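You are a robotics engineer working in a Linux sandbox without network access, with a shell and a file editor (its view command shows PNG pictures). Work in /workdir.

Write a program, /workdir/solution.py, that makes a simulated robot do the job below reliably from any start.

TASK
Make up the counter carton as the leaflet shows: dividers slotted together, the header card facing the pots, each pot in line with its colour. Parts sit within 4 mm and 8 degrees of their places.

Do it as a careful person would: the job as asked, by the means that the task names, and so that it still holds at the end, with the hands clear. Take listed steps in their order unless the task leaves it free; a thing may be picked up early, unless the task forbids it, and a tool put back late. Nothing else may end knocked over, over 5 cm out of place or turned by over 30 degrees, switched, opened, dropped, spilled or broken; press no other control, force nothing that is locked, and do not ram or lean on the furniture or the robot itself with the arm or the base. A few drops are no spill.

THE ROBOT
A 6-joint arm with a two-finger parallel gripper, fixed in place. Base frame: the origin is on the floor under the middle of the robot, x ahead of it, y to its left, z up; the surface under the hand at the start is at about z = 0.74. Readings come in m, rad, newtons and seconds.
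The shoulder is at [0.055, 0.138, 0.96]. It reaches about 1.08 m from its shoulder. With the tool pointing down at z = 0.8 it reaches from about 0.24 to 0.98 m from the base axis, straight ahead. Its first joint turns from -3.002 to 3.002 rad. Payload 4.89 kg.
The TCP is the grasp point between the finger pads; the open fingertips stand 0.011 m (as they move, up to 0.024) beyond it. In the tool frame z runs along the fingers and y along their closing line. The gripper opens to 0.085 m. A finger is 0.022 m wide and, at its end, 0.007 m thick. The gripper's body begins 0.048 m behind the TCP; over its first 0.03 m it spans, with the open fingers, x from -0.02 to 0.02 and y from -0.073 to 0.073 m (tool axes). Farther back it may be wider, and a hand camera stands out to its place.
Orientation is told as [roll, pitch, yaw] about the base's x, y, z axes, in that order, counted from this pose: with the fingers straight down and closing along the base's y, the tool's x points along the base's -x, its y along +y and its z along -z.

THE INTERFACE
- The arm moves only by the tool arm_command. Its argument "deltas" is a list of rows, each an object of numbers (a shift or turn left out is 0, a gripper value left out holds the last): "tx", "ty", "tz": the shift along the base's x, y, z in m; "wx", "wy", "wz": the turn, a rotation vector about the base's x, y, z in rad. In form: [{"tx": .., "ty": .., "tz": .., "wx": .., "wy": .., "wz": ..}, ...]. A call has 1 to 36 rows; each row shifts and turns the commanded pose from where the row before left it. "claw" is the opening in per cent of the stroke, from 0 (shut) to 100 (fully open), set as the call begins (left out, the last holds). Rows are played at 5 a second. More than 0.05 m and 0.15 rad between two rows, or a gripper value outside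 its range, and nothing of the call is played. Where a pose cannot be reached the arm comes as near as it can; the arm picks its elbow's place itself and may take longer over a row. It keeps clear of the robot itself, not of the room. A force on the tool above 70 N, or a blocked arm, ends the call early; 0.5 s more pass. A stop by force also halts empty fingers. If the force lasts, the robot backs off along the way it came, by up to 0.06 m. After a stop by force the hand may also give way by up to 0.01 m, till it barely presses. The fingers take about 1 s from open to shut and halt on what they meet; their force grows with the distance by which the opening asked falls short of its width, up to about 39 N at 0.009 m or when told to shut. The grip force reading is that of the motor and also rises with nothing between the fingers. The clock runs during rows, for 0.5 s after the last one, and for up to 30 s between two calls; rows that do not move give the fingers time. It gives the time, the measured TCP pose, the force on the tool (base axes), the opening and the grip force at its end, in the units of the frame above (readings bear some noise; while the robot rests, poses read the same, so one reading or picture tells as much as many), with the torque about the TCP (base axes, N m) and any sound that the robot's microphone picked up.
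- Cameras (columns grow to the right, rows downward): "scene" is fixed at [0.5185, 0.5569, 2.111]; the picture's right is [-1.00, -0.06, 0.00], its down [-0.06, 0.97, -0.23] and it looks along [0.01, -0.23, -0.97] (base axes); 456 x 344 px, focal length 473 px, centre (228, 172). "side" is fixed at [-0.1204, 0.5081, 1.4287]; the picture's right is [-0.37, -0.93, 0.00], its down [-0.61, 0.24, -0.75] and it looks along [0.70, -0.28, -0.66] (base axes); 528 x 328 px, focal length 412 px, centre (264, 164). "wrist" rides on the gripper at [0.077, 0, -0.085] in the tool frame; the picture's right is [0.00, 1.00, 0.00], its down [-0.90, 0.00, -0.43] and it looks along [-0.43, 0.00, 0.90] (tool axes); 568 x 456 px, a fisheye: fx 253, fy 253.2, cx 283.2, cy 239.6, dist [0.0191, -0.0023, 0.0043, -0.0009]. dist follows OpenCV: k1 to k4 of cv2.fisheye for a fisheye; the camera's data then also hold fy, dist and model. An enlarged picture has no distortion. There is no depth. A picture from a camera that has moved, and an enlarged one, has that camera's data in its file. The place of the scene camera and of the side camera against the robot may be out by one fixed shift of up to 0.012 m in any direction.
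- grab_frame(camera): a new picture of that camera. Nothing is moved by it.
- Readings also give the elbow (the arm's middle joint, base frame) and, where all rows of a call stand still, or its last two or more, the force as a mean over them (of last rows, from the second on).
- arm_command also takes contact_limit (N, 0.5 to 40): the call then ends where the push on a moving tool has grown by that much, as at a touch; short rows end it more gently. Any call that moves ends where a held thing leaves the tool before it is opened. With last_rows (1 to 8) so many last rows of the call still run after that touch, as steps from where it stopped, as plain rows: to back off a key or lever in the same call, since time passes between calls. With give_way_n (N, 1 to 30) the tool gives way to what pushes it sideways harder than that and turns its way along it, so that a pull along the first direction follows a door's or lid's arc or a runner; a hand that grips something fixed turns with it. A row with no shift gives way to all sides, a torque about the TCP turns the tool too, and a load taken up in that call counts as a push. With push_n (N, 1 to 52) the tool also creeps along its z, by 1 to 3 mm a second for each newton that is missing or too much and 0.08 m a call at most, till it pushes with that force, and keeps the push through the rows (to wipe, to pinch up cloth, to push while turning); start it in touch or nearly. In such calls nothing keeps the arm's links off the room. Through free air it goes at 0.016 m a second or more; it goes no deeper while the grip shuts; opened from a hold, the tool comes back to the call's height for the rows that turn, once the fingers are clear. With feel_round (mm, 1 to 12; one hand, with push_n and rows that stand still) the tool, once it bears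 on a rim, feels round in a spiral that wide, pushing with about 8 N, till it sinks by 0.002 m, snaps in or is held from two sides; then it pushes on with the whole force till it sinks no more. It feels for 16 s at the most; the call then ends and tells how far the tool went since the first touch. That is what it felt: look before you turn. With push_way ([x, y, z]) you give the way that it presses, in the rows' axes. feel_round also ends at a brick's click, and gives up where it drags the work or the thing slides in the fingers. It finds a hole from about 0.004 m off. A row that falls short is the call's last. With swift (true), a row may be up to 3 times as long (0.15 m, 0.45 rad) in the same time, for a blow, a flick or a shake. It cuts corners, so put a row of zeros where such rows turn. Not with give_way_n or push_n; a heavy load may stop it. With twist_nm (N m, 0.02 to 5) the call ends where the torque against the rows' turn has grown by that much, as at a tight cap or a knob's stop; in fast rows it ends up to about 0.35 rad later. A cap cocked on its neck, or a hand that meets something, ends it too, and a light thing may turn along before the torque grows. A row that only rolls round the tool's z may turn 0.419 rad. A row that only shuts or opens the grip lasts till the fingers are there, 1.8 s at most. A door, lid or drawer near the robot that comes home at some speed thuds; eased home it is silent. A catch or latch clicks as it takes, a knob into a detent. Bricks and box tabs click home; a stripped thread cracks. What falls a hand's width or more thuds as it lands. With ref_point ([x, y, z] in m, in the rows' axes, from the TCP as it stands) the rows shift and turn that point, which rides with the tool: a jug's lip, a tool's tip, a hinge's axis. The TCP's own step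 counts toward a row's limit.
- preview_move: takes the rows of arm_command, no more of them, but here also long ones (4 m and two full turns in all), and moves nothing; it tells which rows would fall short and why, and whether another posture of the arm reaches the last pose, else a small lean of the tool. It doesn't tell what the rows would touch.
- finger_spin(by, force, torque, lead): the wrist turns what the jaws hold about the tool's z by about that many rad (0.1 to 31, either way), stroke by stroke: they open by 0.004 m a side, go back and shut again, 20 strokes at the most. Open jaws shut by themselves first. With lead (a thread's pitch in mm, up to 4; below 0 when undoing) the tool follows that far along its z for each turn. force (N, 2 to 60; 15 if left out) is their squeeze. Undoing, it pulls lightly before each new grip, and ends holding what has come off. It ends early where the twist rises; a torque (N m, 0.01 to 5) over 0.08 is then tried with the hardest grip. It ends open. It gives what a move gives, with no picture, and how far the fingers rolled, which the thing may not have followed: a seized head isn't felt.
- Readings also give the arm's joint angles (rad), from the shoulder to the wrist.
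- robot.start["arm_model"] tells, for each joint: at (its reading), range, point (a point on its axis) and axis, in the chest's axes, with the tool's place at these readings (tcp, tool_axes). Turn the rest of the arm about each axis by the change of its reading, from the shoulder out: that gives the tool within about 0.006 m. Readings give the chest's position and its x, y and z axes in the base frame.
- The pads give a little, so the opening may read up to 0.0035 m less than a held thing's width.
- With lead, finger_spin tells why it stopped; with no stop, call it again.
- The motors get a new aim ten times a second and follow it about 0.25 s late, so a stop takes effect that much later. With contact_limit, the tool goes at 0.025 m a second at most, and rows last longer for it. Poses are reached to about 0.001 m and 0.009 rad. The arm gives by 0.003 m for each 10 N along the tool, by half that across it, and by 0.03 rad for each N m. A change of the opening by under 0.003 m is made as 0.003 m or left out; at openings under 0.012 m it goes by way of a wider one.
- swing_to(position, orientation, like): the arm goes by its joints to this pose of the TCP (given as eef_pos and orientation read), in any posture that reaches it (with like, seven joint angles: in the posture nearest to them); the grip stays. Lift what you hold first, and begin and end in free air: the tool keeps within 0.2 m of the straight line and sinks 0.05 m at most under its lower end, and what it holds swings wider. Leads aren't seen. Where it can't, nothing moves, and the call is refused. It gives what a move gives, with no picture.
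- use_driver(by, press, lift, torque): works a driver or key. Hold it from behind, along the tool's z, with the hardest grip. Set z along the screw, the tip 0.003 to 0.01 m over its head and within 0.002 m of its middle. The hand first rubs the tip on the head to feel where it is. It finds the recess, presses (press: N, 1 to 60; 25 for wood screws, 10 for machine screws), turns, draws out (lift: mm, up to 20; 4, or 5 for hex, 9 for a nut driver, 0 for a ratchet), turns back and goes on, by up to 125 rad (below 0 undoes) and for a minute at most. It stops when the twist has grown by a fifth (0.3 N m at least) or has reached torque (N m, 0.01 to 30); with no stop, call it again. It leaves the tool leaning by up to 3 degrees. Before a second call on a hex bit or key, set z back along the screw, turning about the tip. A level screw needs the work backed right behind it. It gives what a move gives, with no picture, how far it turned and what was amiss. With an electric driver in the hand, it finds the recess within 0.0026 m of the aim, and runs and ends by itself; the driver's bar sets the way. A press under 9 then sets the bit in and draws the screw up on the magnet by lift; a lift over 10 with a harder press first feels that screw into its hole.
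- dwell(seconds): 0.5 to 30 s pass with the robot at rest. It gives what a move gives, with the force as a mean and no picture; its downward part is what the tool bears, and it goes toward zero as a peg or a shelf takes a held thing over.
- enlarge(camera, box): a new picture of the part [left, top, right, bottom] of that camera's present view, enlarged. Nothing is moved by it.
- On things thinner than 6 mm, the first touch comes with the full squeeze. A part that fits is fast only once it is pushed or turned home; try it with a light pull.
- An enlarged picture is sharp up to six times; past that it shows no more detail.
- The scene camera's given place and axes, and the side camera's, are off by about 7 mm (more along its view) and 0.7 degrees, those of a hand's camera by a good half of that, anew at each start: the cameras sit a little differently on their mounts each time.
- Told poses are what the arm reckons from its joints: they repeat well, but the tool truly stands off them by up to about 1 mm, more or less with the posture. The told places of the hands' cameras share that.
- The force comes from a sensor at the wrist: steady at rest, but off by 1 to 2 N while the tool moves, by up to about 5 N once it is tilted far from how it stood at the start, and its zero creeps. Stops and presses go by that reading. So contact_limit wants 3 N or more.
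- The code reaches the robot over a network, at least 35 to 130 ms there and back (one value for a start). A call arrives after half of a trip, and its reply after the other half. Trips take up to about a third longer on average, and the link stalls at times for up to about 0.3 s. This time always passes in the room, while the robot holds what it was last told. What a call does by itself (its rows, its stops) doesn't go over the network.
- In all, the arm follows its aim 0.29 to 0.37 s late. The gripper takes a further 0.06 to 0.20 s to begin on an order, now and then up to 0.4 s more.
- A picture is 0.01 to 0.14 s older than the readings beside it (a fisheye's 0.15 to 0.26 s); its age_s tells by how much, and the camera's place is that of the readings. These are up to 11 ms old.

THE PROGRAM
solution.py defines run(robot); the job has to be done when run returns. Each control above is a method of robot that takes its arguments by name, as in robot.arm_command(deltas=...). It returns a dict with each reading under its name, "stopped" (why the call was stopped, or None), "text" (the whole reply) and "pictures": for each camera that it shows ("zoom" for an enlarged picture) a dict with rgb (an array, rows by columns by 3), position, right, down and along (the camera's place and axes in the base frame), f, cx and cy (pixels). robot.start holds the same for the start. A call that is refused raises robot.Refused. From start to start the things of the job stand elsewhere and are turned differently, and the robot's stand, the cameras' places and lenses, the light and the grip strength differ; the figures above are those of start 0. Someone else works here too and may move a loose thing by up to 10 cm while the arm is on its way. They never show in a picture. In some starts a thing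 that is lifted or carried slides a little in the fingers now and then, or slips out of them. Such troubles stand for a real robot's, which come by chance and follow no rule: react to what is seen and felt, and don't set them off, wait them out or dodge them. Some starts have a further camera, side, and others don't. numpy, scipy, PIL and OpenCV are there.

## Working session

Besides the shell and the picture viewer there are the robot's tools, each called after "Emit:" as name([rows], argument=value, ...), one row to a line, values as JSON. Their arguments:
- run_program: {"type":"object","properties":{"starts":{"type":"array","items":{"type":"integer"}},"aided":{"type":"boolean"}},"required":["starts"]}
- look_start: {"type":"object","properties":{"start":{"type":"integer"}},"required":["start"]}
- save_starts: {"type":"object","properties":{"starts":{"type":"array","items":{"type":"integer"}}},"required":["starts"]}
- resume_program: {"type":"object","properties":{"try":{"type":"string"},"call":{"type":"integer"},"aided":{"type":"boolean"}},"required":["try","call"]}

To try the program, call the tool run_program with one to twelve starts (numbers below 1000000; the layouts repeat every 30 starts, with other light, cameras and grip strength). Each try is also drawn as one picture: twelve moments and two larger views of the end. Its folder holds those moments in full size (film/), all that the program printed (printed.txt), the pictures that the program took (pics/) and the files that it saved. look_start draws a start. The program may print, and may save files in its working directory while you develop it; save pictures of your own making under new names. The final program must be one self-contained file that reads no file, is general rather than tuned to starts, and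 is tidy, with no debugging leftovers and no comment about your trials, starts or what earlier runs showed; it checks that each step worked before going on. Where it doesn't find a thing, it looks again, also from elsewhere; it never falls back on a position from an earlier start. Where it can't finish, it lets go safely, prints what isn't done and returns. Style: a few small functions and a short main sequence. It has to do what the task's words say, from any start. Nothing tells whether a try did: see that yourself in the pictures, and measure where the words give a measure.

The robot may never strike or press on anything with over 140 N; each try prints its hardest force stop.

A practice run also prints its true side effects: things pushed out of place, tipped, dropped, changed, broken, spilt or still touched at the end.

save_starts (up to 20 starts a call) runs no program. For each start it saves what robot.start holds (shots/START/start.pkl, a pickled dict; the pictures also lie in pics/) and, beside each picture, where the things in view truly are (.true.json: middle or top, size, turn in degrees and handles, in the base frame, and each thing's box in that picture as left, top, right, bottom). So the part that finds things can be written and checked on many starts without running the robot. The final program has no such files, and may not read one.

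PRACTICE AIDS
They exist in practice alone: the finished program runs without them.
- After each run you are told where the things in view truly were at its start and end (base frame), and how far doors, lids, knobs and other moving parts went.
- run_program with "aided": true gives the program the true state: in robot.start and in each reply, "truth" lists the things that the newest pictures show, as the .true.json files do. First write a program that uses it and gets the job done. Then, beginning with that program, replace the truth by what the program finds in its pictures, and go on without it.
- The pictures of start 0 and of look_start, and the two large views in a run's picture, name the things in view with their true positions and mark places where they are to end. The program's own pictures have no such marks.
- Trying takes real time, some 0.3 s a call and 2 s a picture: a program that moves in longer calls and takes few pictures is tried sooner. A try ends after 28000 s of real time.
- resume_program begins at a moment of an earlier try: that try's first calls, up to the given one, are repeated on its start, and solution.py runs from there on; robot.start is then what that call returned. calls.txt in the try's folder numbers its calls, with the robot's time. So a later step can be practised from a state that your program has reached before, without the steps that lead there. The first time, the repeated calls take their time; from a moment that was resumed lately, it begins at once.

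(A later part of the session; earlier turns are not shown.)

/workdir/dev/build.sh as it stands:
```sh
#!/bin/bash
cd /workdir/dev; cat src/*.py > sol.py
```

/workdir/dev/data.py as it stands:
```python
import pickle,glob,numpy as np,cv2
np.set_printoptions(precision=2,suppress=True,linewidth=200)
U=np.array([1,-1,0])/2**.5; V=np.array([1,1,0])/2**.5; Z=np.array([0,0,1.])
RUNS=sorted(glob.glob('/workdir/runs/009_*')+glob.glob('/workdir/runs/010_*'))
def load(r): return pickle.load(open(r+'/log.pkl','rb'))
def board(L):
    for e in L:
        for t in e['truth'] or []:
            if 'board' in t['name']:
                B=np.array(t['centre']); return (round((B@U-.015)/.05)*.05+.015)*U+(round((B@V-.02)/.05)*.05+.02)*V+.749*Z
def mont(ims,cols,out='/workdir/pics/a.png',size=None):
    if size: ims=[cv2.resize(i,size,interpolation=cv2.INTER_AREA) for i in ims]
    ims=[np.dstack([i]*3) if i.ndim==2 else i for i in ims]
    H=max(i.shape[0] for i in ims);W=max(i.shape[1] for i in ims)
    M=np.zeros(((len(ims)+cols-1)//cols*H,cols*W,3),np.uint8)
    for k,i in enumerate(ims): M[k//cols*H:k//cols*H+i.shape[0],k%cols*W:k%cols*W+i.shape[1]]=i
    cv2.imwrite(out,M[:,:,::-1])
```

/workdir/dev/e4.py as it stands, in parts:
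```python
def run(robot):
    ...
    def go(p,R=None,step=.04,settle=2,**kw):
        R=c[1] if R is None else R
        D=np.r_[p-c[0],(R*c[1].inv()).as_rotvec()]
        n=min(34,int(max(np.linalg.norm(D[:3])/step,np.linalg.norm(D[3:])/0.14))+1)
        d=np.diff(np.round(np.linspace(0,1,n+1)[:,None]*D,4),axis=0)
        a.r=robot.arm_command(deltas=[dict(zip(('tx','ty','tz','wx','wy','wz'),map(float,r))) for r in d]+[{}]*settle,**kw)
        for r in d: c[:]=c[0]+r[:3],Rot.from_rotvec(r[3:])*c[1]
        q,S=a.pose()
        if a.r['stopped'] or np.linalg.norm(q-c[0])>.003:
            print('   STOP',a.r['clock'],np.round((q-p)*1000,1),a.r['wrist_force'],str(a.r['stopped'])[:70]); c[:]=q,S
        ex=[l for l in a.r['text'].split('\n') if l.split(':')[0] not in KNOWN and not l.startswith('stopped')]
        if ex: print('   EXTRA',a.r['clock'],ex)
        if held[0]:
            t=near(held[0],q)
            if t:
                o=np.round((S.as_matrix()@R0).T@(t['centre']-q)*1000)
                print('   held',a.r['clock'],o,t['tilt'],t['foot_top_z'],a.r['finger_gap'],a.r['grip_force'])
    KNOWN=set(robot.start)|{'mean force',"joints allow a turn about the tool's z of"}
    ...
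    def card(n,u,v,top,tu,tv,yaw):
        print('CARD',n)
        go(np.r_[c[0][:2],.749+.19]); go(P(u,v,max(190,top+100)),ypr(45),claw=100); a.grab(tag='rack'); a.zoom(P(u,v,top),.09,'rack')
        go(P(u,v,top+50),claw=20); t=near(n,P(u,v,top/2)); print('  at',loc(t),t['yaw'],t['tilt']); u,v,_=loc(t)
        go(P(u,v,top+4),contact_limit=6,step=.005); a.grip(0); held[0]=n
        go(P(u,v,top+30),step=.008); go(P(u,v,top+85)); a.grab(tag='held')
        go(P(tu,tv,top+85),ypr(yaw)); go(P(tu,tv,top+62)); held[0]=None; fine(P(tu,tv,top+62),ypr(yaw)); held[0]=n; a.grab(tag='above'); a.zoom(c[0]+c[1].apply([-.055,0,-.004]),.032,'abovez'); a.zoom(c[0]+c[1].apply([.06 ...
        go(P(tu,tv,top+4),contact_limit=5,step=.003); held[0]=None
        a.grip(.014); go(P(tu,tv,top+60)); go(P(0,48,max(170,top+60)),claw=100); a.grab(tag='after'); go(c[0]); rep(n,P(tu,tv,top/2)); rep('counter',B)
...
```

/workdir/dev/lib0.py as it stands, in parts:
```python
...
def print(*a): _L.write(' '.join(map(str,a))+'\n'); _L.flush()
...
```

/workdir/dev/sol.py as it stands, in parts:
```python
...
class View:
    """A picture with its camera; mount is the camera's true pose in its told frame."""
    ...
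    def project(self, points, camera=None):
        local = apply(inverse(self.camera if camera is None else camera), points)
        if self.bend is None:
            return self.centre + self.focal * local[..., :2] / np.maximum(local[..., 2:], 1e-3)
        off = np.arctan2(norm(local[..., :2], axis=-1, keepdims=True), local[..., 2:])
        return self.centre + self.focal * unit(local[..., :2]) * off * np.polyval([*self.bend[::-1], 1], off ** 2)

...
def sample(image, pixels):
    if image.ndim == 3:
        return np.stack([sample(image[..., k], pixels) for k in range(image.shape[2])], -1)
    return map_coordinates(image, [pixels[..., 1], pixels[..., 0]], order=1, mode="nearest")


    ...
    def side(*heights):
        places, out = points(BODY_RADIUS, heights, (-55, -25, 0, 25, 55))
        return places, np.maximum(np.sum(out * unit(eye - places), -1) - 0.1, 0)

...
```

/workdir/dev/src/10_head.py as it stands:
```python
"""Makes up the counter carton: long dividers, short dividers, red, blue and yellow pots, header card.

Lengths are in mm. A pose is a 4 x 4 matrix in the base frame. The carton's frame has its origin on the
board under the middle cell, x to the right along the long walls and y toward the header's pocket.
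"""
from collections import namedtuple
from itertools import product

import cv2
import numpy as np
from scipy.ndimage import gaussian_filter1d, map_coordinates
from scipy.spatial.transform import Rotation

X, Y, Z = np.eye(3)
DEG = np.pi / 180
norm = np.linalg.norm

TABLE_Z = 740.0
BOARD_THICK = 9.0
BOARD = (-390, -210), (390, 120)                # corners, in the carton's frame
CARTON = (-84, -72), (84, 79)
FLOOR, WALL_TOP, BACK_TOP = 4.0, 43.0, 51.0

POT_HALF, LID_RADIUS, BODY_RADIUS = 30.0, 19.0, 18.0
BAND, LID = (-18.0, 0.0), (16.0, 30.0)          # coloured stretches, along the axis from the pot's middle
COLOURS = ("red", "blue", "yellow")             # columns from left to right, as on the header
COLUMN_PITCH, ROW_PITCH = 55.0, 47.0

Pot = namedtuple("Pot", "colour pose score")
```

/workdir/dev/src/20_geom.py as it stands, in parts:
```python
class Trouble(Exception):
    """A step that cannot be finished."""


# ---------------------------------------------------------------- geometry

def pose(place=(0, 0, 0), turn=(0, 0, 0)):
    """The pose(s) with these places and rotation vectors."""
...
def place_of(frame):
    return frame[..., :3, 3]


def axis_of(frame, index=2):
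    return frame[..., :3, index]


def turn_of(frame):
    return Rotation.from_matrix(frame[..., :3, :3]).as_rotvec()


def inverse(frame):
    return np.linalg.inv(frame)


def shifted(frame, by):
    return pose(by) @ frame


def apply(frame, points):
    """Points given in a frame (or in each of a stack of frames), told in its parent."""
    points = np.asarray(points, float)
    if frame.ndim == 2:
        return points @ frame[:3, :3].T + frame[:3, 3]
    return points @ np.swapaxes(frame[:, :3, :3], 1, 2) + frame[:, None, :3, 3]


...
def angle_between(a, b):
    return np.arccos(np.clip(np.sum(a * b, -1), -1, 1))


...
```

View /workdir/pics/a.png

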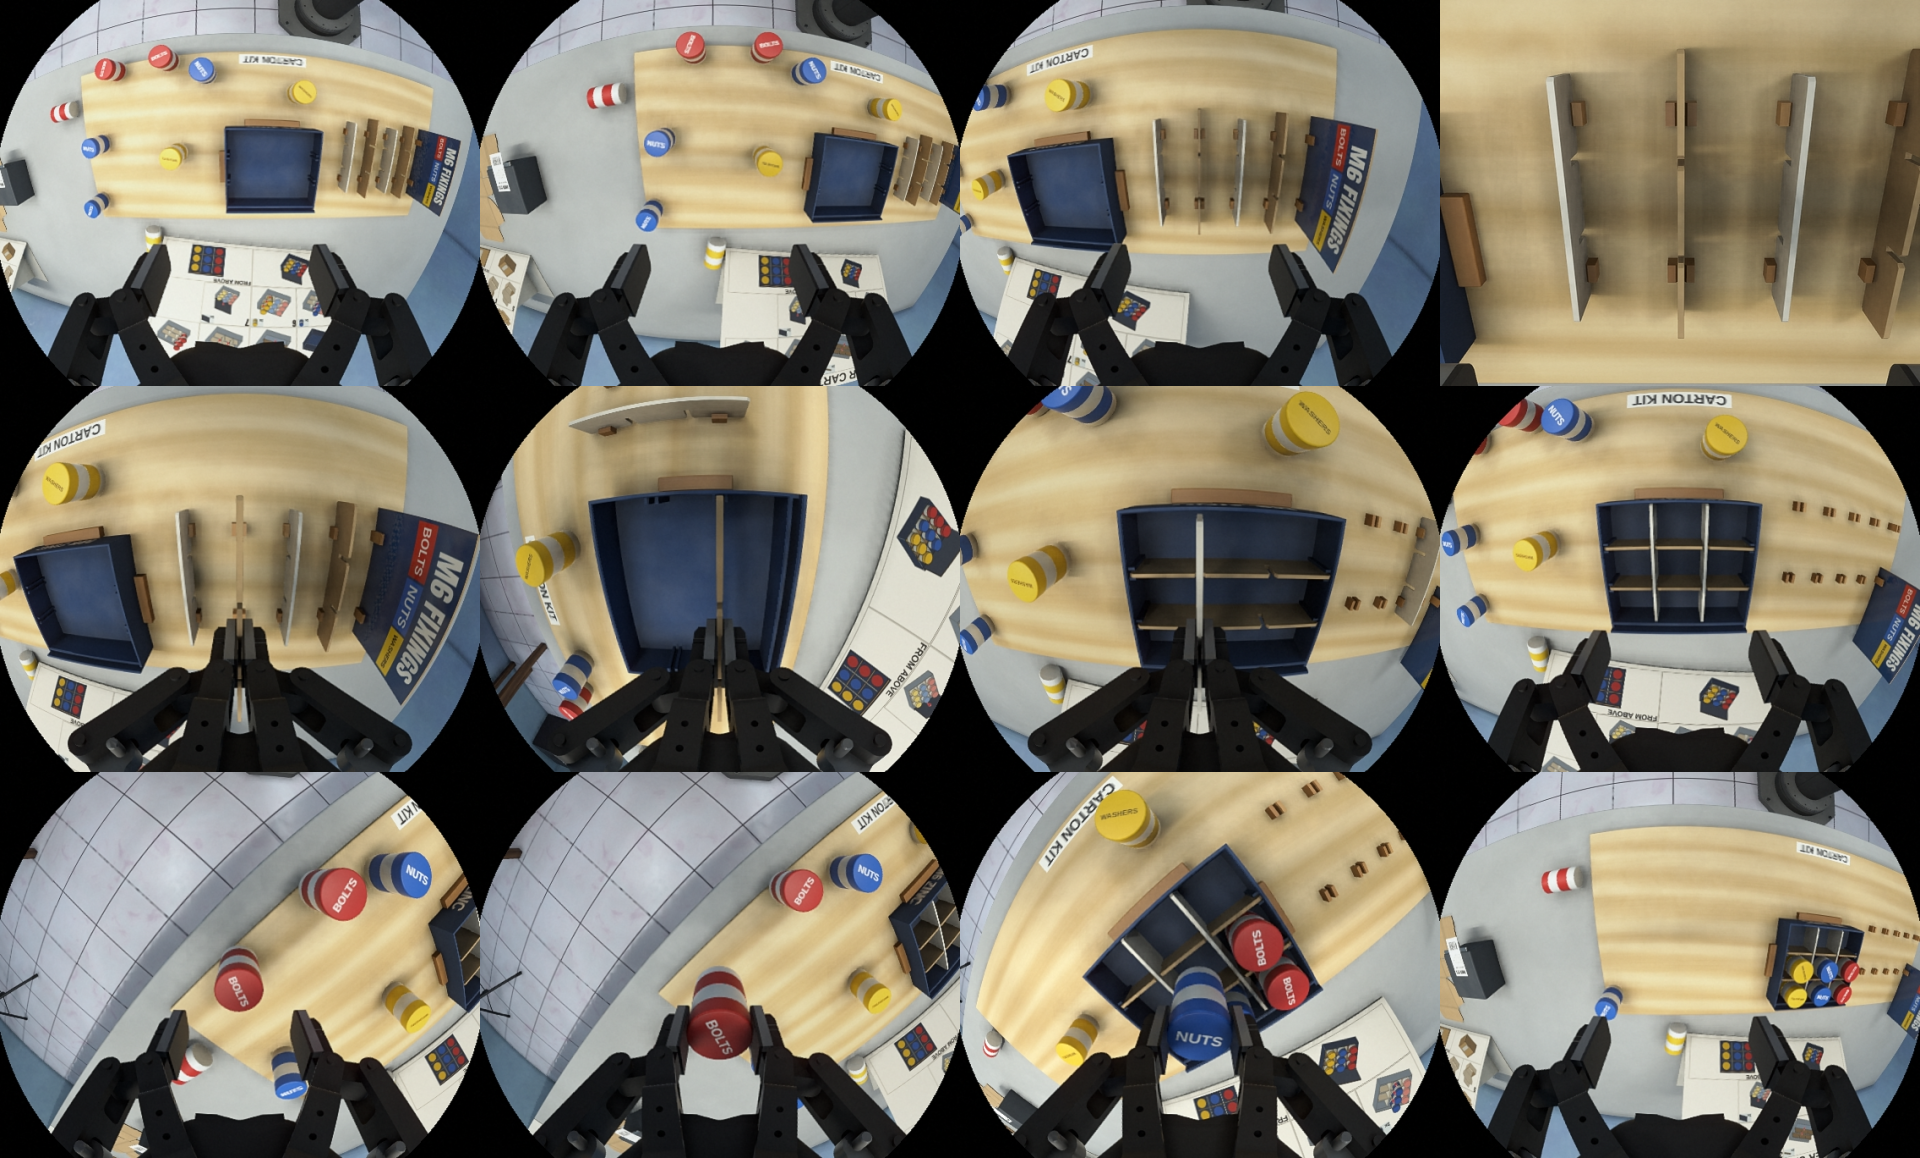

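```bash
cd /workdir/dev && cat > v1.py <<'E'
from data import *
ims=[]
for r in (RUNS[5],RUNS[8]):
    L=load(r); g=lambda t,i:[e for e in L if e['tag']==t][i]['pic']['rgb']
    ims+=[g('hdr',0),g('rack',3),g('held',4),g('above',4),g('abovez',4),g('abovez',0),g('abovez',2),g('after',4)]
mont(ims,4,size=(440,360))
s=pickle.load(open('../shots/3/start.pkl','rb'))
print(s['arm_model']); print({k:v for k,v in s['pictures']['wrist'].items() if k!='rgb'}); print(s['eef_pos'],s['orientation'])
print({k:(v if k!='rgb' else v.shape) for k,v in [e for e in L if e['tag']=='abovez'][0]['pic'].items()})
E
python v1.py
```

```text
{'at': [-0.27594, 0.13945, 0.0, 1.77448, 1.91724, 1.57202, -0.27855], 'range': [[-2.96706, 2.96706], [-1.65806, 1.95477], [0.0, 0.0], [0.03491, 2.86234], [-1.15192, 4.76475], [-2.96706, 2.96706], [-3.05433, 3.05433]], 'point': [[0.06, 0.0, 0.0], [0.0976, 0.1328, 0.0], [0.0976, 0.1328, 0.0], [0.1187, -0.0094, 0.4209], [0.4739, -0.1099, 0.289], [0.5085, 0.0123, 0.289], [0.605, -0.0152, 0.1893]], 'axis': [[0.0, 0.0, 1.0], [0.2724, 0.9622, 0.0], [0.0, 0.0, 0.0], [0.2724, 0.9622, 0.0], [-0.2724, -0.9622, 0.0], [-0.9622, 0.2724, -0.0032], [0.0028, -0.002, -1.0]], 'slides': [False, False, False, False, False, False, False], 'tcp': [0.6054, -0.0155, 0.0473], 'tool_axes': [[-1.0, -0.0026, -0.0028], [-0.0026, 1.0, -0.002], [0.0028, -0.002, -1.0]]}
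{'position': array([ 0.53, -0.02,  1.09]), 'right': array([-0.,  1., -0.]), 'down': array([0.9 , 0.  , 0.43]), 'along': array([ 0.43, -0.  , -0.9 ]), 'f': 253.0, 'cx': 283.2, 'cy': 239.6, 'fy': 253.2, 'dist': array([ 0.02, -0.  ,  0.  , -0.  ]), 'model': 'fisheye', 'age_s': 0.21}
[0.6054, -0.0156, 1.0073] [-0.001, -0.003, 0.002]
{'position': array([0.69, 0.35, 0.93]), 'right': array([ 0.71,  0.71, -0.  ]), 'down': array([ 0.64, -0.64,  0.43]), 'along': array([ 0.3, -0.3, -0.9]), 'f': 691.2, 'cx': 284.5, 'cy': 463.6, 'age_s': 0.188, 'rgb': (568, 568, 3)}
```

View /workdir/pics/a.png

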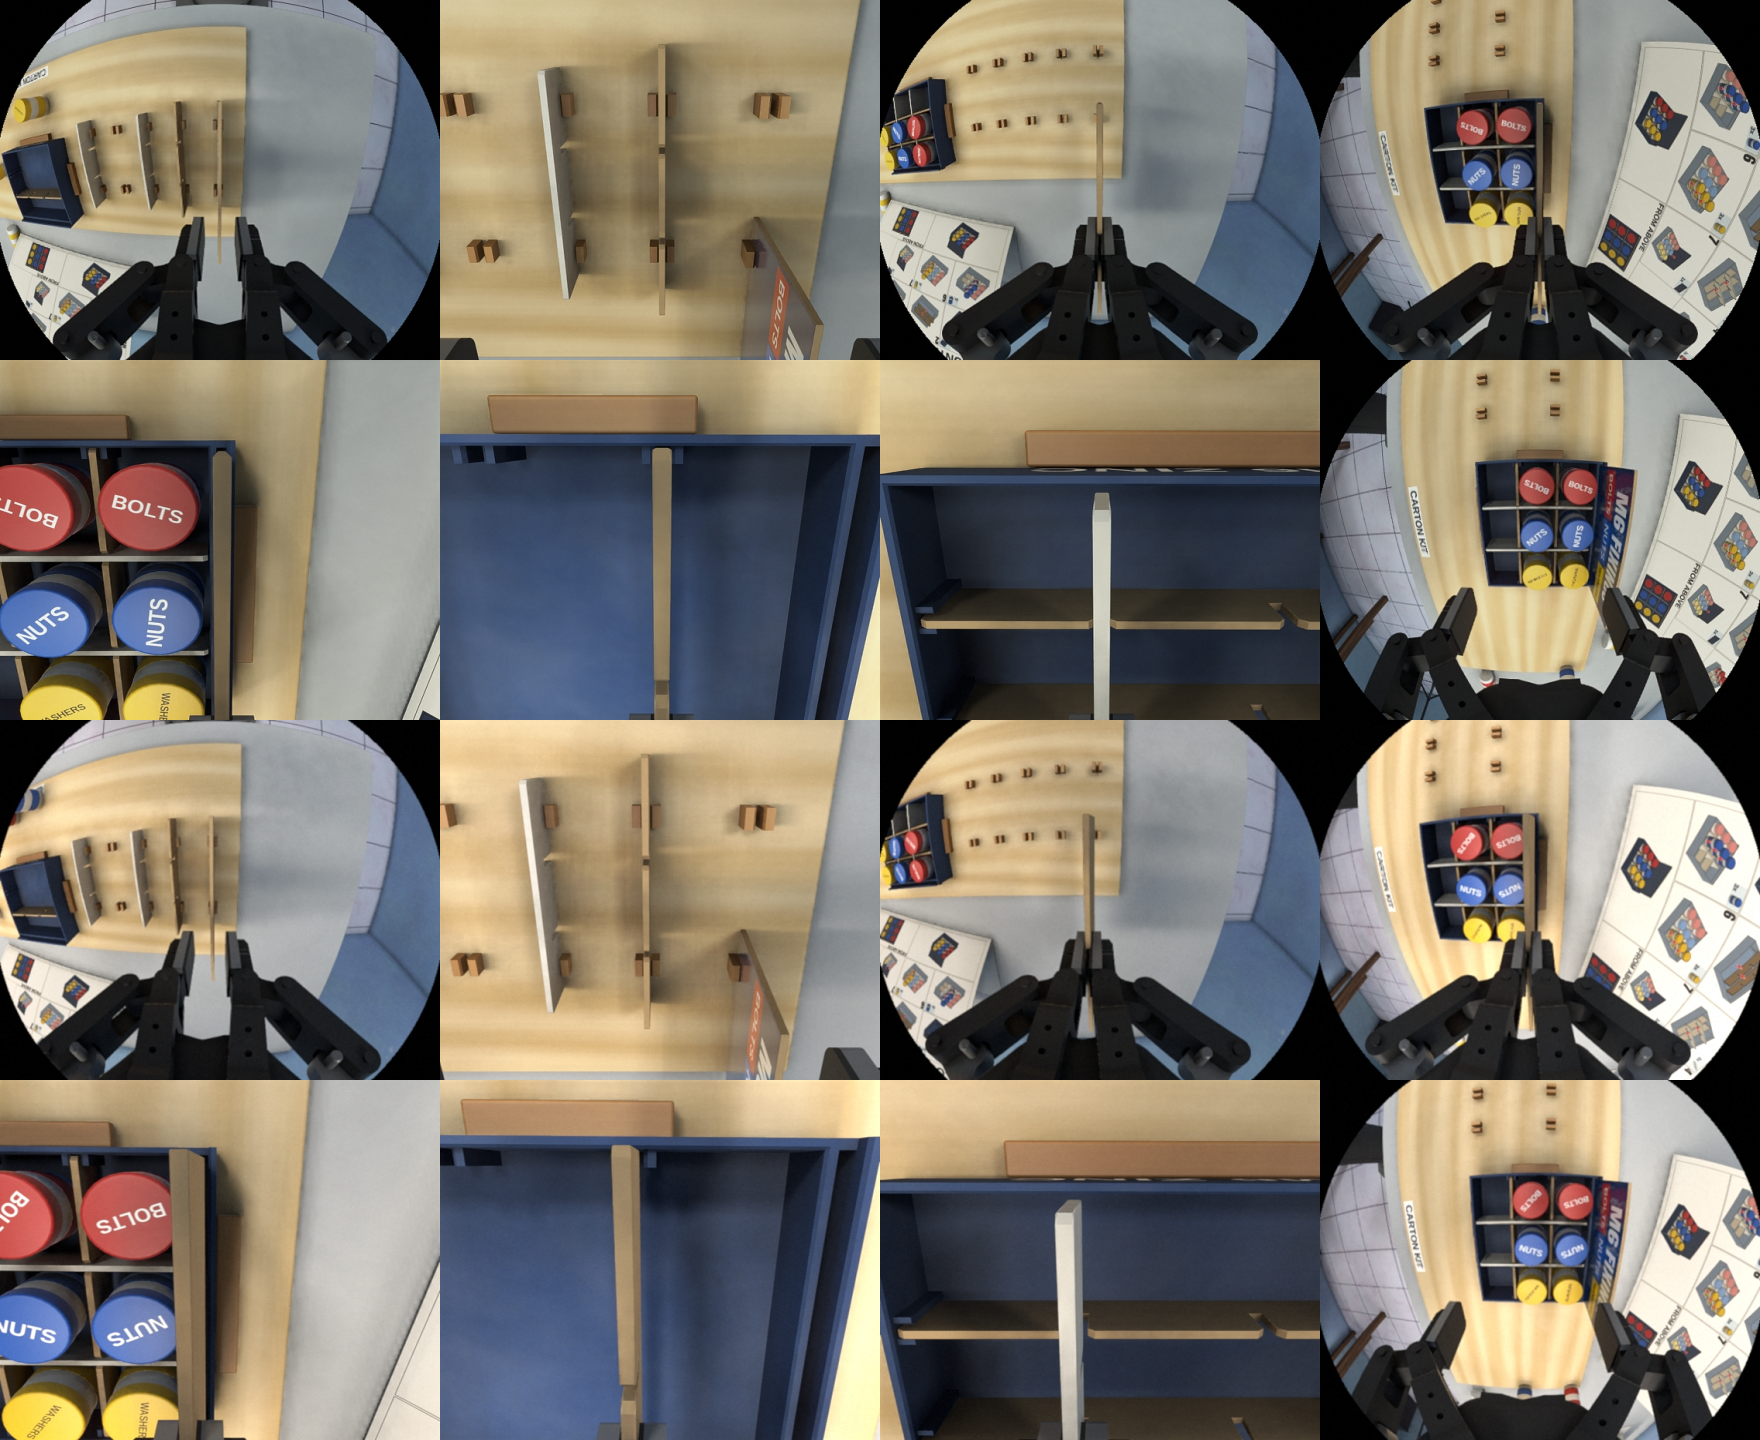

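```bash
cd /workdir/dev && python - <<'E'
s=open('src/10_head.py').read()
s=s.replace('''Pot = namedtuple("Pot", "colour pose score")
''','''Pot = namedtuple("Pot", "colour pose score")    # origin in its middle, z toward the lid
Card = namedtuple("Card", "name length height")  # origin in the middle of its top edge, x along it, print toward -y
LONG, SHORT, HEADER = Card("long divider", 160, 38), Card("short divider", 136, 38), Card("header card", 160, 125)
''')
s=s.replace('''    """A step that cannot be finished."""
''','''    """A step that cannot be finished."""


class Setback(Trouble):
    """A step that went wrong and is worth another try."""
''')
open('src/10_head.py','w').write(s)
E
cat > src/35_arm.py <<'E'
# ---------------------------------------------------------------- the arm

class Arm:
    """The robot. The hand's frame has its origin at the TCP, z toward the wrist and the camera on its -x side."""

    def __init__(self, robot):
        self.robot, self.mount = robot, np.eye(4)
        self.note(robot.start)
        self.aim = self.hand
        self.lens = self.picture()
        self.seat = inverse(self.hand) @ self.lens.told
        self.shoulder = 1000 * np.add(robot.start["chest position"], robot.start["arm_model"]["point"][0])

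    def note(self, reply):
        self.hand = pose(1000 * np.array(reply["eef_pos"]), Rotation.from_euler("xyz", reply["orientation"]).as_rotvec())
        self.gap = 1000 * reply["finger_gap"]
        return reply.get("stopped")

    def posture(self, hands):
        """For hand poses: the angles (arm's bearing, wrist's pitch, roll and spin) and the forearm's end pose."""
        wrist = apply(hands, [WRIST * Z])[:, 0]
        x, y, _ = (wrist - self.shoulder).T
        bearing = np.arctan2(y, x) - np.arcsin(np.minimum(ARM_OFFSET / np.hypot(x, y), 1))
        plane = pose(wrist, np.outer(bearing, Z))
        angles = Rotation.from_matrix((inverse(plane) @ hands)[:, :3, :3]).as_euler("YXZ")
        forearm = plane @ pose(turn=np.outer(angles[:, 0], Y)) @ pose((-WRIST_LINK, -ARM_OFFSET, 0))
        return np.column_stack([bearing, angles]), forearm

    def reaches(self, hands):
        angles, forearm = self.posture(hands)
        span = norm(place_of(forearm) - self.shoulder, axis=1)
        out = norm((apply(hands, [WRIST * Z])[:, 0] - self.shoulder)[:, :2], axis=1)
        return (span < ARM_SPAN) & (out > 250) & (abs(angles[:, 3]) < 165 * DEG) & (abs(angles[:, 2]) < 60 * DEG)

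    def path(self, goal, step):
        """Poses along a straight line, turning the way that keeps the wrist within its range."""
        ends = np.stack([self.aim, goal])
        angles = self.posture(ends)[0]
        bearing, pitch, roll, spin = angles[1] - angles[0]
        count = 2 + int(max(norm(np.diff(place_of(ends), axis=0)) / step,
                            (abs(bearing) + abs(spin) + np.hypot(pitch, roll)) / 0.14))
        poses = pose(np.linspace(*place_of(ends), count))
        for angle, axis in zip(np.linspace(*angles, count).T, (Z, Y, X, Z)):
            poses = poses @ pose(turn=np.outer(angle, axis))
        return poses[1:]

    def move(self, goal, step, **options):
        """Tells whether the hand got there."""
        rows = []
        for waypoint in self.path(goal, step):
            row = np.round([*place_of(waypoint - self.aim) / 1000, *turn_of(waypoint @ inverse(self.aim))], 4)
            self.aim = pose(place_of(self.aim) + 1000 * row[:3], row[3:]) @ pose(turn=turn_of(self.aim))
            rows.append(dict(zip(("tx", "ty", "tz", "wx", "wy", "wz"), row.tolist())))
        rows += [{}, {}]
        stopped = any(self.note(self.robot.arm_command(deltas=rows[k:k + 36], **options))
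                      for k in range(0, len(rows), 36))
        if stopped or norm(place_of(self.hand - goal)) > 3:
            self.aim = self.hand
            return False
        return True

    def go(self, goal, step=40):
        if not self.move(goal, step):
            raise Setback("a move was stopped")

    def feel(self, goal, force=5, step=4):
        """Moves gently; tells whether the hand touched something on the way."""
        return not self.move(goal, step, contact_limit=force)

    def travel(self, goal):
        """Goes up, across and down."""
        height = max(TRAVEL_Z, goal[2, 3])
        if self.aim[2, 3] < TRAVEL_Z - 2:
            self.go(at_height(self.aim, TRAVEL_Z))
        self.go(at_height(goal, height))
        if goal[2, 3] < height:
            self.go(goal)

    def jaws(self, opening):
        self.note(self.robot.arm_command(deltas=[{}], claw=float(opening / STROKE * 100)))

    def picture(self, camera="wrist"):
        picture = self.robot.grab_frame(camera=camera)["pictures"][camera]
        return View(picture, self.mount) if camera == "wrist" else View(picture)

    def viewpoint(self, eye):
        """The hand pose that is turned like eye and has the camera at its origin."""
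        return eye @ pose(-place_of(self.seat))

    def close_up(self, eye, target, radius):
        """Takes the camera to eye and gives an enlarged view of the target."""
        self.travel(self.viewpoint(eye))
        camera = self.hand @ self.seat @ self.mount
        middle, size = self.lens.project(target, camera), self.lens.rgb.shape[1::-1]
        half = self.lens.focal * radius / norm(target - place_of(camera))
        box = np.clip([middle - half, middle + half], 0, size).astype(int).ravel().tolist()
        return View(self.robot.enlarge(camera="wrist", box=box)["pictures"]["zoom"], self.mount)


E
python - <<'E'
s=open('/workdir/dev/src/10_head.py').read()
s=s.replace('''TABLE_Z = 740.0
''','''STROKE = 85.0
WRIST, WRIST_LINK, ARM_OFFSET = 242.0, 100.0, 134.0
ARM_SPAN = 808.0                                # from the shoulder to the forearm's end, nearly stretched

TABLE_Z = 740.0
TRAVEL_Z = TABLE_Z + 170
''')
open('/workdir/dev/src/10_head.py','w').write(s)
s=open('/workdir/dev/src/20_geom.py').read()
s=s.replace('''def apply(frame''','''def at_height(frame, height):
    return shifted(frame, (height - frame[..., 2, 3:]) * Z)


def apply(frame''')
open('/workdir/dev/src/20_geom.py','w').write(s)
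E
cat > hook.py <<'E'


# ================= dev hook
import pickle as _pk, time as _t, traceback as _tb
_LOG=[]; _F=open('log.txt','w'); _S={'r':None,'truth':None}
np.set_printoptions(precision=2,suppress=True,linewidth=200)
def _p(*a): _F.write(' '.join(map(str,a))+'\n'); _F.flush()
class _Proxy:
    def __init__(s,r): s.r=r; s.start=r.start; s.Refused=r.Refused; s.n=0; _S['r']=r.start; _S['truth']=r.start.get('truth'); _S['p']=s
    def __getattr__(s,name):
        def f(**kw):
            r=getattr(s.r,name)(**kw); s.n+=1; _S['truth']=r.get('truth') or _S['truth']
            if 'eef_pos' in r: _S['r']=r
            q=_S['r']
            for k,pic in (r.get('pictures') or {}).items():
                _LOG.append(dict(tag='/'.join(_STK),cam=k,n=s.n,pic=pic,pos=q['eef_pos'],ori=q['orientation'],gap=q['finger_gap'],truth=r.get('truth'))); _p('  '*len(_STK),f'#{s.n} pic{len(_LOG)-1}',k)
            if name=='arm_command' and (r['stopped'] or 'claw' in kw or 'contact_limit' in kw or 'sound' in r['text'] or 'heard' in r['text']):
                _p('  '*len(_STK),f'#{s.n}',{k:round(v,1) for k,v in kw.items() if k!='deltas'},_loc(1000*np.array(r['eef_pos'])),'F',r['wrist_force'],'gap',r['finger_gap'],str(r['stopped'])[:60],[l for l in r['text'].split('\n') if 'sound' in l or 'heard' in l] or '')
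            return r
        return f
def _loc(p):
    c=_S.get('C'); return np.round(apply(inverse(c),p) if c is not None else p,1)
def _fmt(x):
    if isinstance(x,np.ndarray) and x.shape==(4,4):
        l=inverse(_S['C'])@x if 'C' in _S else x
        return f'<{np.round(place_of(l),1)} {np.round(turn_of(l)/DEG,1)}>'
    if isinstance(x,Card): return x.name
    if isinstance(x,Pot):
        l=inverse(_S['C'])@x.pose; T=[t for t in _S['truth'] or [] if x.colour in t['name']]
        t=min(T,key=lambda t:norm(1000*np.array(t['centre'])-place_of(x.pose))) if T else None
        e=f" err{np.round(place_of(l)-_loc(1000*np.array(t['centre'])))} t{t['tilt']}" if t else ''
        return f'{x.colour}{np.round(place_of(l),1)} tilt{angle_between(axis_of(l),Z)/DEG:.0f} s{x.score:.2f}{e}'
    if isinstance(x,(list,tuple)): return '('+', '.join(filter(None,map(_fmt,x)))+')'
    if isinstance(x,(float,np.floating)): return f'{x:.2f}'
    if isinstance(x,(str,int,bool,np.bool_)) or x is None or (isinstance(x,np.ndarray) and x.size<8): return str(x)
    return ''
_STK=[]
def _wrap(n):
    f=globals()[n]
    def g(*a,**k):
        _p('  '*len(_STK),'>',n,_fmt(a),'#%d'%_S['p'].n); _STK.append(n); t=_t.process_time()
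        try: r=f(*a,**k)
        except Exception as e: _STK.pop(); _p('  '*len(_STK),'!',n,repr(e)); raise
        _STK.pop()
        if n=='calibrate':
            U=np.array([1,-1,0])/2**.5; V=np.array([1,1,0])/2**.5; B=place_of(r)
            _S['C']=pose((round((B@U-15)/50)*50+15)*U+(round((B@V-65)/50)*50+65)*V+749*Z,-45*DEG*Z); _S['cal']=(r,a[0].mount,_S['C'])
        _p('  '*len(_STK),'<',n,_fmt(r),f'{_t.process_time()-t:.1f}s')
        for c in a:
            if isinstance(c,Card): _p('  '*len(_STK),'  true',[(_loc(1000*np.array(t['centre'])).tolist(),t['yaw'],t['tilt']) for t in _S['truth'] or [] if c.name in t['name'] or 'counter' in t['name']])
        return r
    globals()[n]=g
for _n in 'calibrate measure_carton find_card grip_card insert_card card_seated pack_card slide_header inspect survey pick_pot put_pot held_pot plan_grasp plan_rest lower_pot give_up'.split():
    if _n in globals(): _wrap(_n)
_run=run
def run(robot):
    try: _run(_Proxy(robot))
    except Exception: print(_tb.format_exc()[-700:]); _p(_tb.format_exc())
    finally: _p('clock',_S['r']['clock']); _pk.dump(dict(log=_LOG,cal=_S.get('cal')),open('log.pkl','wb'))
E
python - <<'E'
import json,glob,numpy as np
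U=np.array([1,-1,0])/2**.5; V=np.array([1,1,0])/2**.5
for s in range(30):
    T={}
    for f in glob.glob(f'/workdir/shots/{s}/pics/*.true.json'):
        for t in json.load(open(f))['things']: T[(t['name'],tuple(t['centre']))]=t
    T=list(T.values()); c=np.array([t for t in T if 'counter' in t['name']][0]['centre'])
    L=lambda t:np.round([(t['centre']-c)@U*1000,(t['centre']-c)@V*1000]).astype(int).tolist()
    print(s,[(t['name'][:8],L(t),t['size'],t['yaw'],t['tilt']) for t in T if 'leaf' in t['name']],[L(t) for t in T if 'pot' in t['name'] and t['tilt']>10],[t['yaw'] for t in T if 'header' in t['name']])
E
```

```text
0 [] [] [45.0]Traceback (most recent call last):
  File "<stdin>", line 7, in <module>
IndexError: list index out of range
```

```bash
cd /workdir/dev && cat layouts.py; python - <<'E'
import json,glob,numpy as np
U=np.array([1,-1,0])/2**.5; V=np.array([1,1,0])/2**.5
names=set()
for s in range(30):
    T={}
    for f in glob.glob(f'/workdir/shots/{s}/pics/*.true.json'):
        for t in json.load(open(f))['things']: T[(t['name'],tuple(t['centre']))]=t; names.add(t['name'])
    T=list(T.values()); c=np.array([t for t in T if 'kit board' in t['name']][0]['centre'])+.045*V
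    L=lambda t:np.round([(t['centre']-c)@U*1000,(t['centre']-c)@V*1000]).astype(int).tolist()
    print(s,sum('pot' in t['name'] for t in T),[L(t) for t in T if 'pot' in t['name'] and t['tilt']>10],[t['yaw'] for t in T if 'header' in t['name']],[(t['name'][:8],L(t)) for t in T if not any(k in t['name'] for k in ('pot','divider','header','carton')) and -600<L(t)[0]<750 and abs(L(t)[1])<450])
print(names)
E
```

```text
import json,glob,pickle,numpy as np
for s in range(30):
    th={}
    for f in glob.glob(f'shots/{s}/pics/*.true.json'):
        for t in json.load(open(f))['things']:
            th[(t['name'],tuple(t['centre']))]=t
    th=list(th.values())
    d=pickle.load(open(f'shots/{s}/start.pkl','rb'))
    b=[t for t in th if 'board' in t['name']]
    if not b:
        print('==',s,[(t['name'],t['centre'],t['yaw']) for t in th if 'pot' not in t['name']]);continue
    b=b[0]
    print('==',s,len(d['pictures']),d['eef_pos'],'board',b['centre'],b['size'],b['yaw'], 'n',len(th))
    a=np.radians(b['yaw']);R=np.array([[np.cos(a),np.sin(a)],[-np.sin(a),np.cos(a)]])
    out=[];o2=[]
    for t in sorted(th,key=lambda t:t['name']):
        if t is b: continue
        p=R@(np.array(t['centre'][:2])-b['centre'][:2])
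        if 'pot' in t['name']:
            out.append(f"{t['name'][0]}({p[0]*1000:.0f},{p[1]*1000:.0f},{t['foot_top_z'][0]*1000-740:.0f})")
        else:
            o2.append(f"{t['name'][0]}({p[0]*1000:.0f},{p[1]*1000:.0f},{(t['yaw']-b['yaw']+180)%360-180:.0f},{t['size'][0]})")
    print('   ',' '.join(o2))
    print('   ',' '.join(out))
0 9 [] [45.0] []
1 9 [] [45.0] []
2 9 [[446, -115]] [45.0] []
3 9 [[439, -15]] [45.0] []
4 9 [[441, -14]] [45.0] []
5 9 [] [45.0] []Traceback (most recent call last):
  File "<stdin>", line 8, in <module>
IndexError: list index out of range
```

```bash
cd /workdir/dev && ./build.sh && python - <<'E'
import json,glob,numpy as np
from data import *
from sol import *
LAY={}
for s in range(30):
    T={}
    for f in glob.glob(f'/workdir/shots/{s}/pics/*.true.json'):
        for t in json.load(open(f))['things']: T[(t['name'],tuple(t['centre']))]=t
    T=list(T.values()); B=np.array([t for t in T if 'header' in t['name']][0]['centre'])+.353*U-.02*V
    c=(round((B@U-.015)/.05)*.05+.015)*U+(round((B@V-.02)/.05)*.05+.065)*V+.749*Z
    LAY[s]=(c*1000,T)
    L=lambda t:np.round([(t['centre']-c)@U*1000,(t['centre']-c)@V*1000]).astype(int).tolist()
    print(s,np.round([c@U*1000,c@V*1000]),sum('pot' in t['name'] for t in T),[L(t) for t in T if 'pot' in t['name'] and t['tilt']>10],[t['yaw'] for t in T if 'header' in t['name']],[(t['name'][:8],L(t)) for t in T if not any(k in t['name'] for k in ('pot','divider','header','carton')) and -600<L(t)[0]<750 and abs(L(t)[1])<450])
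pickle.dump(LAY,open('lay.pkl','wb'))
cal=pickle.load(open('cal.pkl','rb')); ims=[]
for r in RUNS:
    L=load(r); c,m=cal[r]; v=View([e for e in L if e['tag']=='over'][2]['pic'],m)
    g=np.stack(np.meshgrid(np.arange(100,700,1.25),np.arange(350,-250,-1.25),[-9.]),-1)[:,:,0]
    im=sample(v.rgb,v.project(apply(c,g))).astype(np.uint8).copy()
    for k in range(0,480,80): im[k+40,::4]=255,0,0; im[::4,k]=255,0,0
    ims.append(im)
mont(ims,4)
E
```

```text
0 [215. 615.] 9 [] [45.0] []
1 [165. 665.] 9 [] [45.0] []
2 [365. 715.] 9 [[446, -115]] [45.0] []
3 [315. 565.] 9 [[439, -15]] [45.0] []
4 [315. 615.] 9 [[442, -14]] [45.0] []
5 [265. 565.] 9 [] [45.0] []
6 [265. 565.] 9 [] [45.0] []
7 [215. 765.] 9 [[258, 173]] [45.0] []
8 [165. 665.] 9 [[445, -49], [446, 118]] [45.0] []
9 [215. 615.] 9 [[360, 169], [442, 11]] [45.0] []
10 [165. 765.] 9 [[445, -61]] [45.0] []
11 [365. 665.] 9 [[438, -140], [258, 173]] [45.0] []
12 [215. 765.] 9 [] [45.0] []
13 [315. 665.] 9 [[278, 172], [447, 56]] [45.0] []
14 [265. 615.] 9 [[442, -177]] [45.0] []
15 [315. 615.] 9 [[307, 171]] [45.0] []
16 [215. 715.] 9 [[436, 93], [292, 172]] [45.0] []
17 [315. 715.] 9 [[446, -155]] [45.0] []
18 [215. 615.] 9 [[444, -116]] [45.0] []
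19 [165. 615.] 9 [[295, 176], [447, -120]] [45.0] []
20 [215. 765.] 9 [[443, -144], [288, 171]] [45.0] []
21 [265. 715.] 9 [[442, 10]] [45.0] []
22 [265. 565.] 9 [[246, 178]] [45.0] []
23 [265. 615.] 9 [[301, 171]] [45.0] []
24 [215. 615.] 9 [] [45.0] []
25 [315. 665.] 9 [[444, 64]] [45.0] []
26 [315. 715.] 9 [[442, -91], [443, 78]] [45.0] []
27 [315. 615.] 9 [[445, 53], [445, -39]] [45.0] []
28 [365. 665.] 9 [] [45.0] []
29 [365. 615.] 9 [[438, -170]] [45.0] []
```

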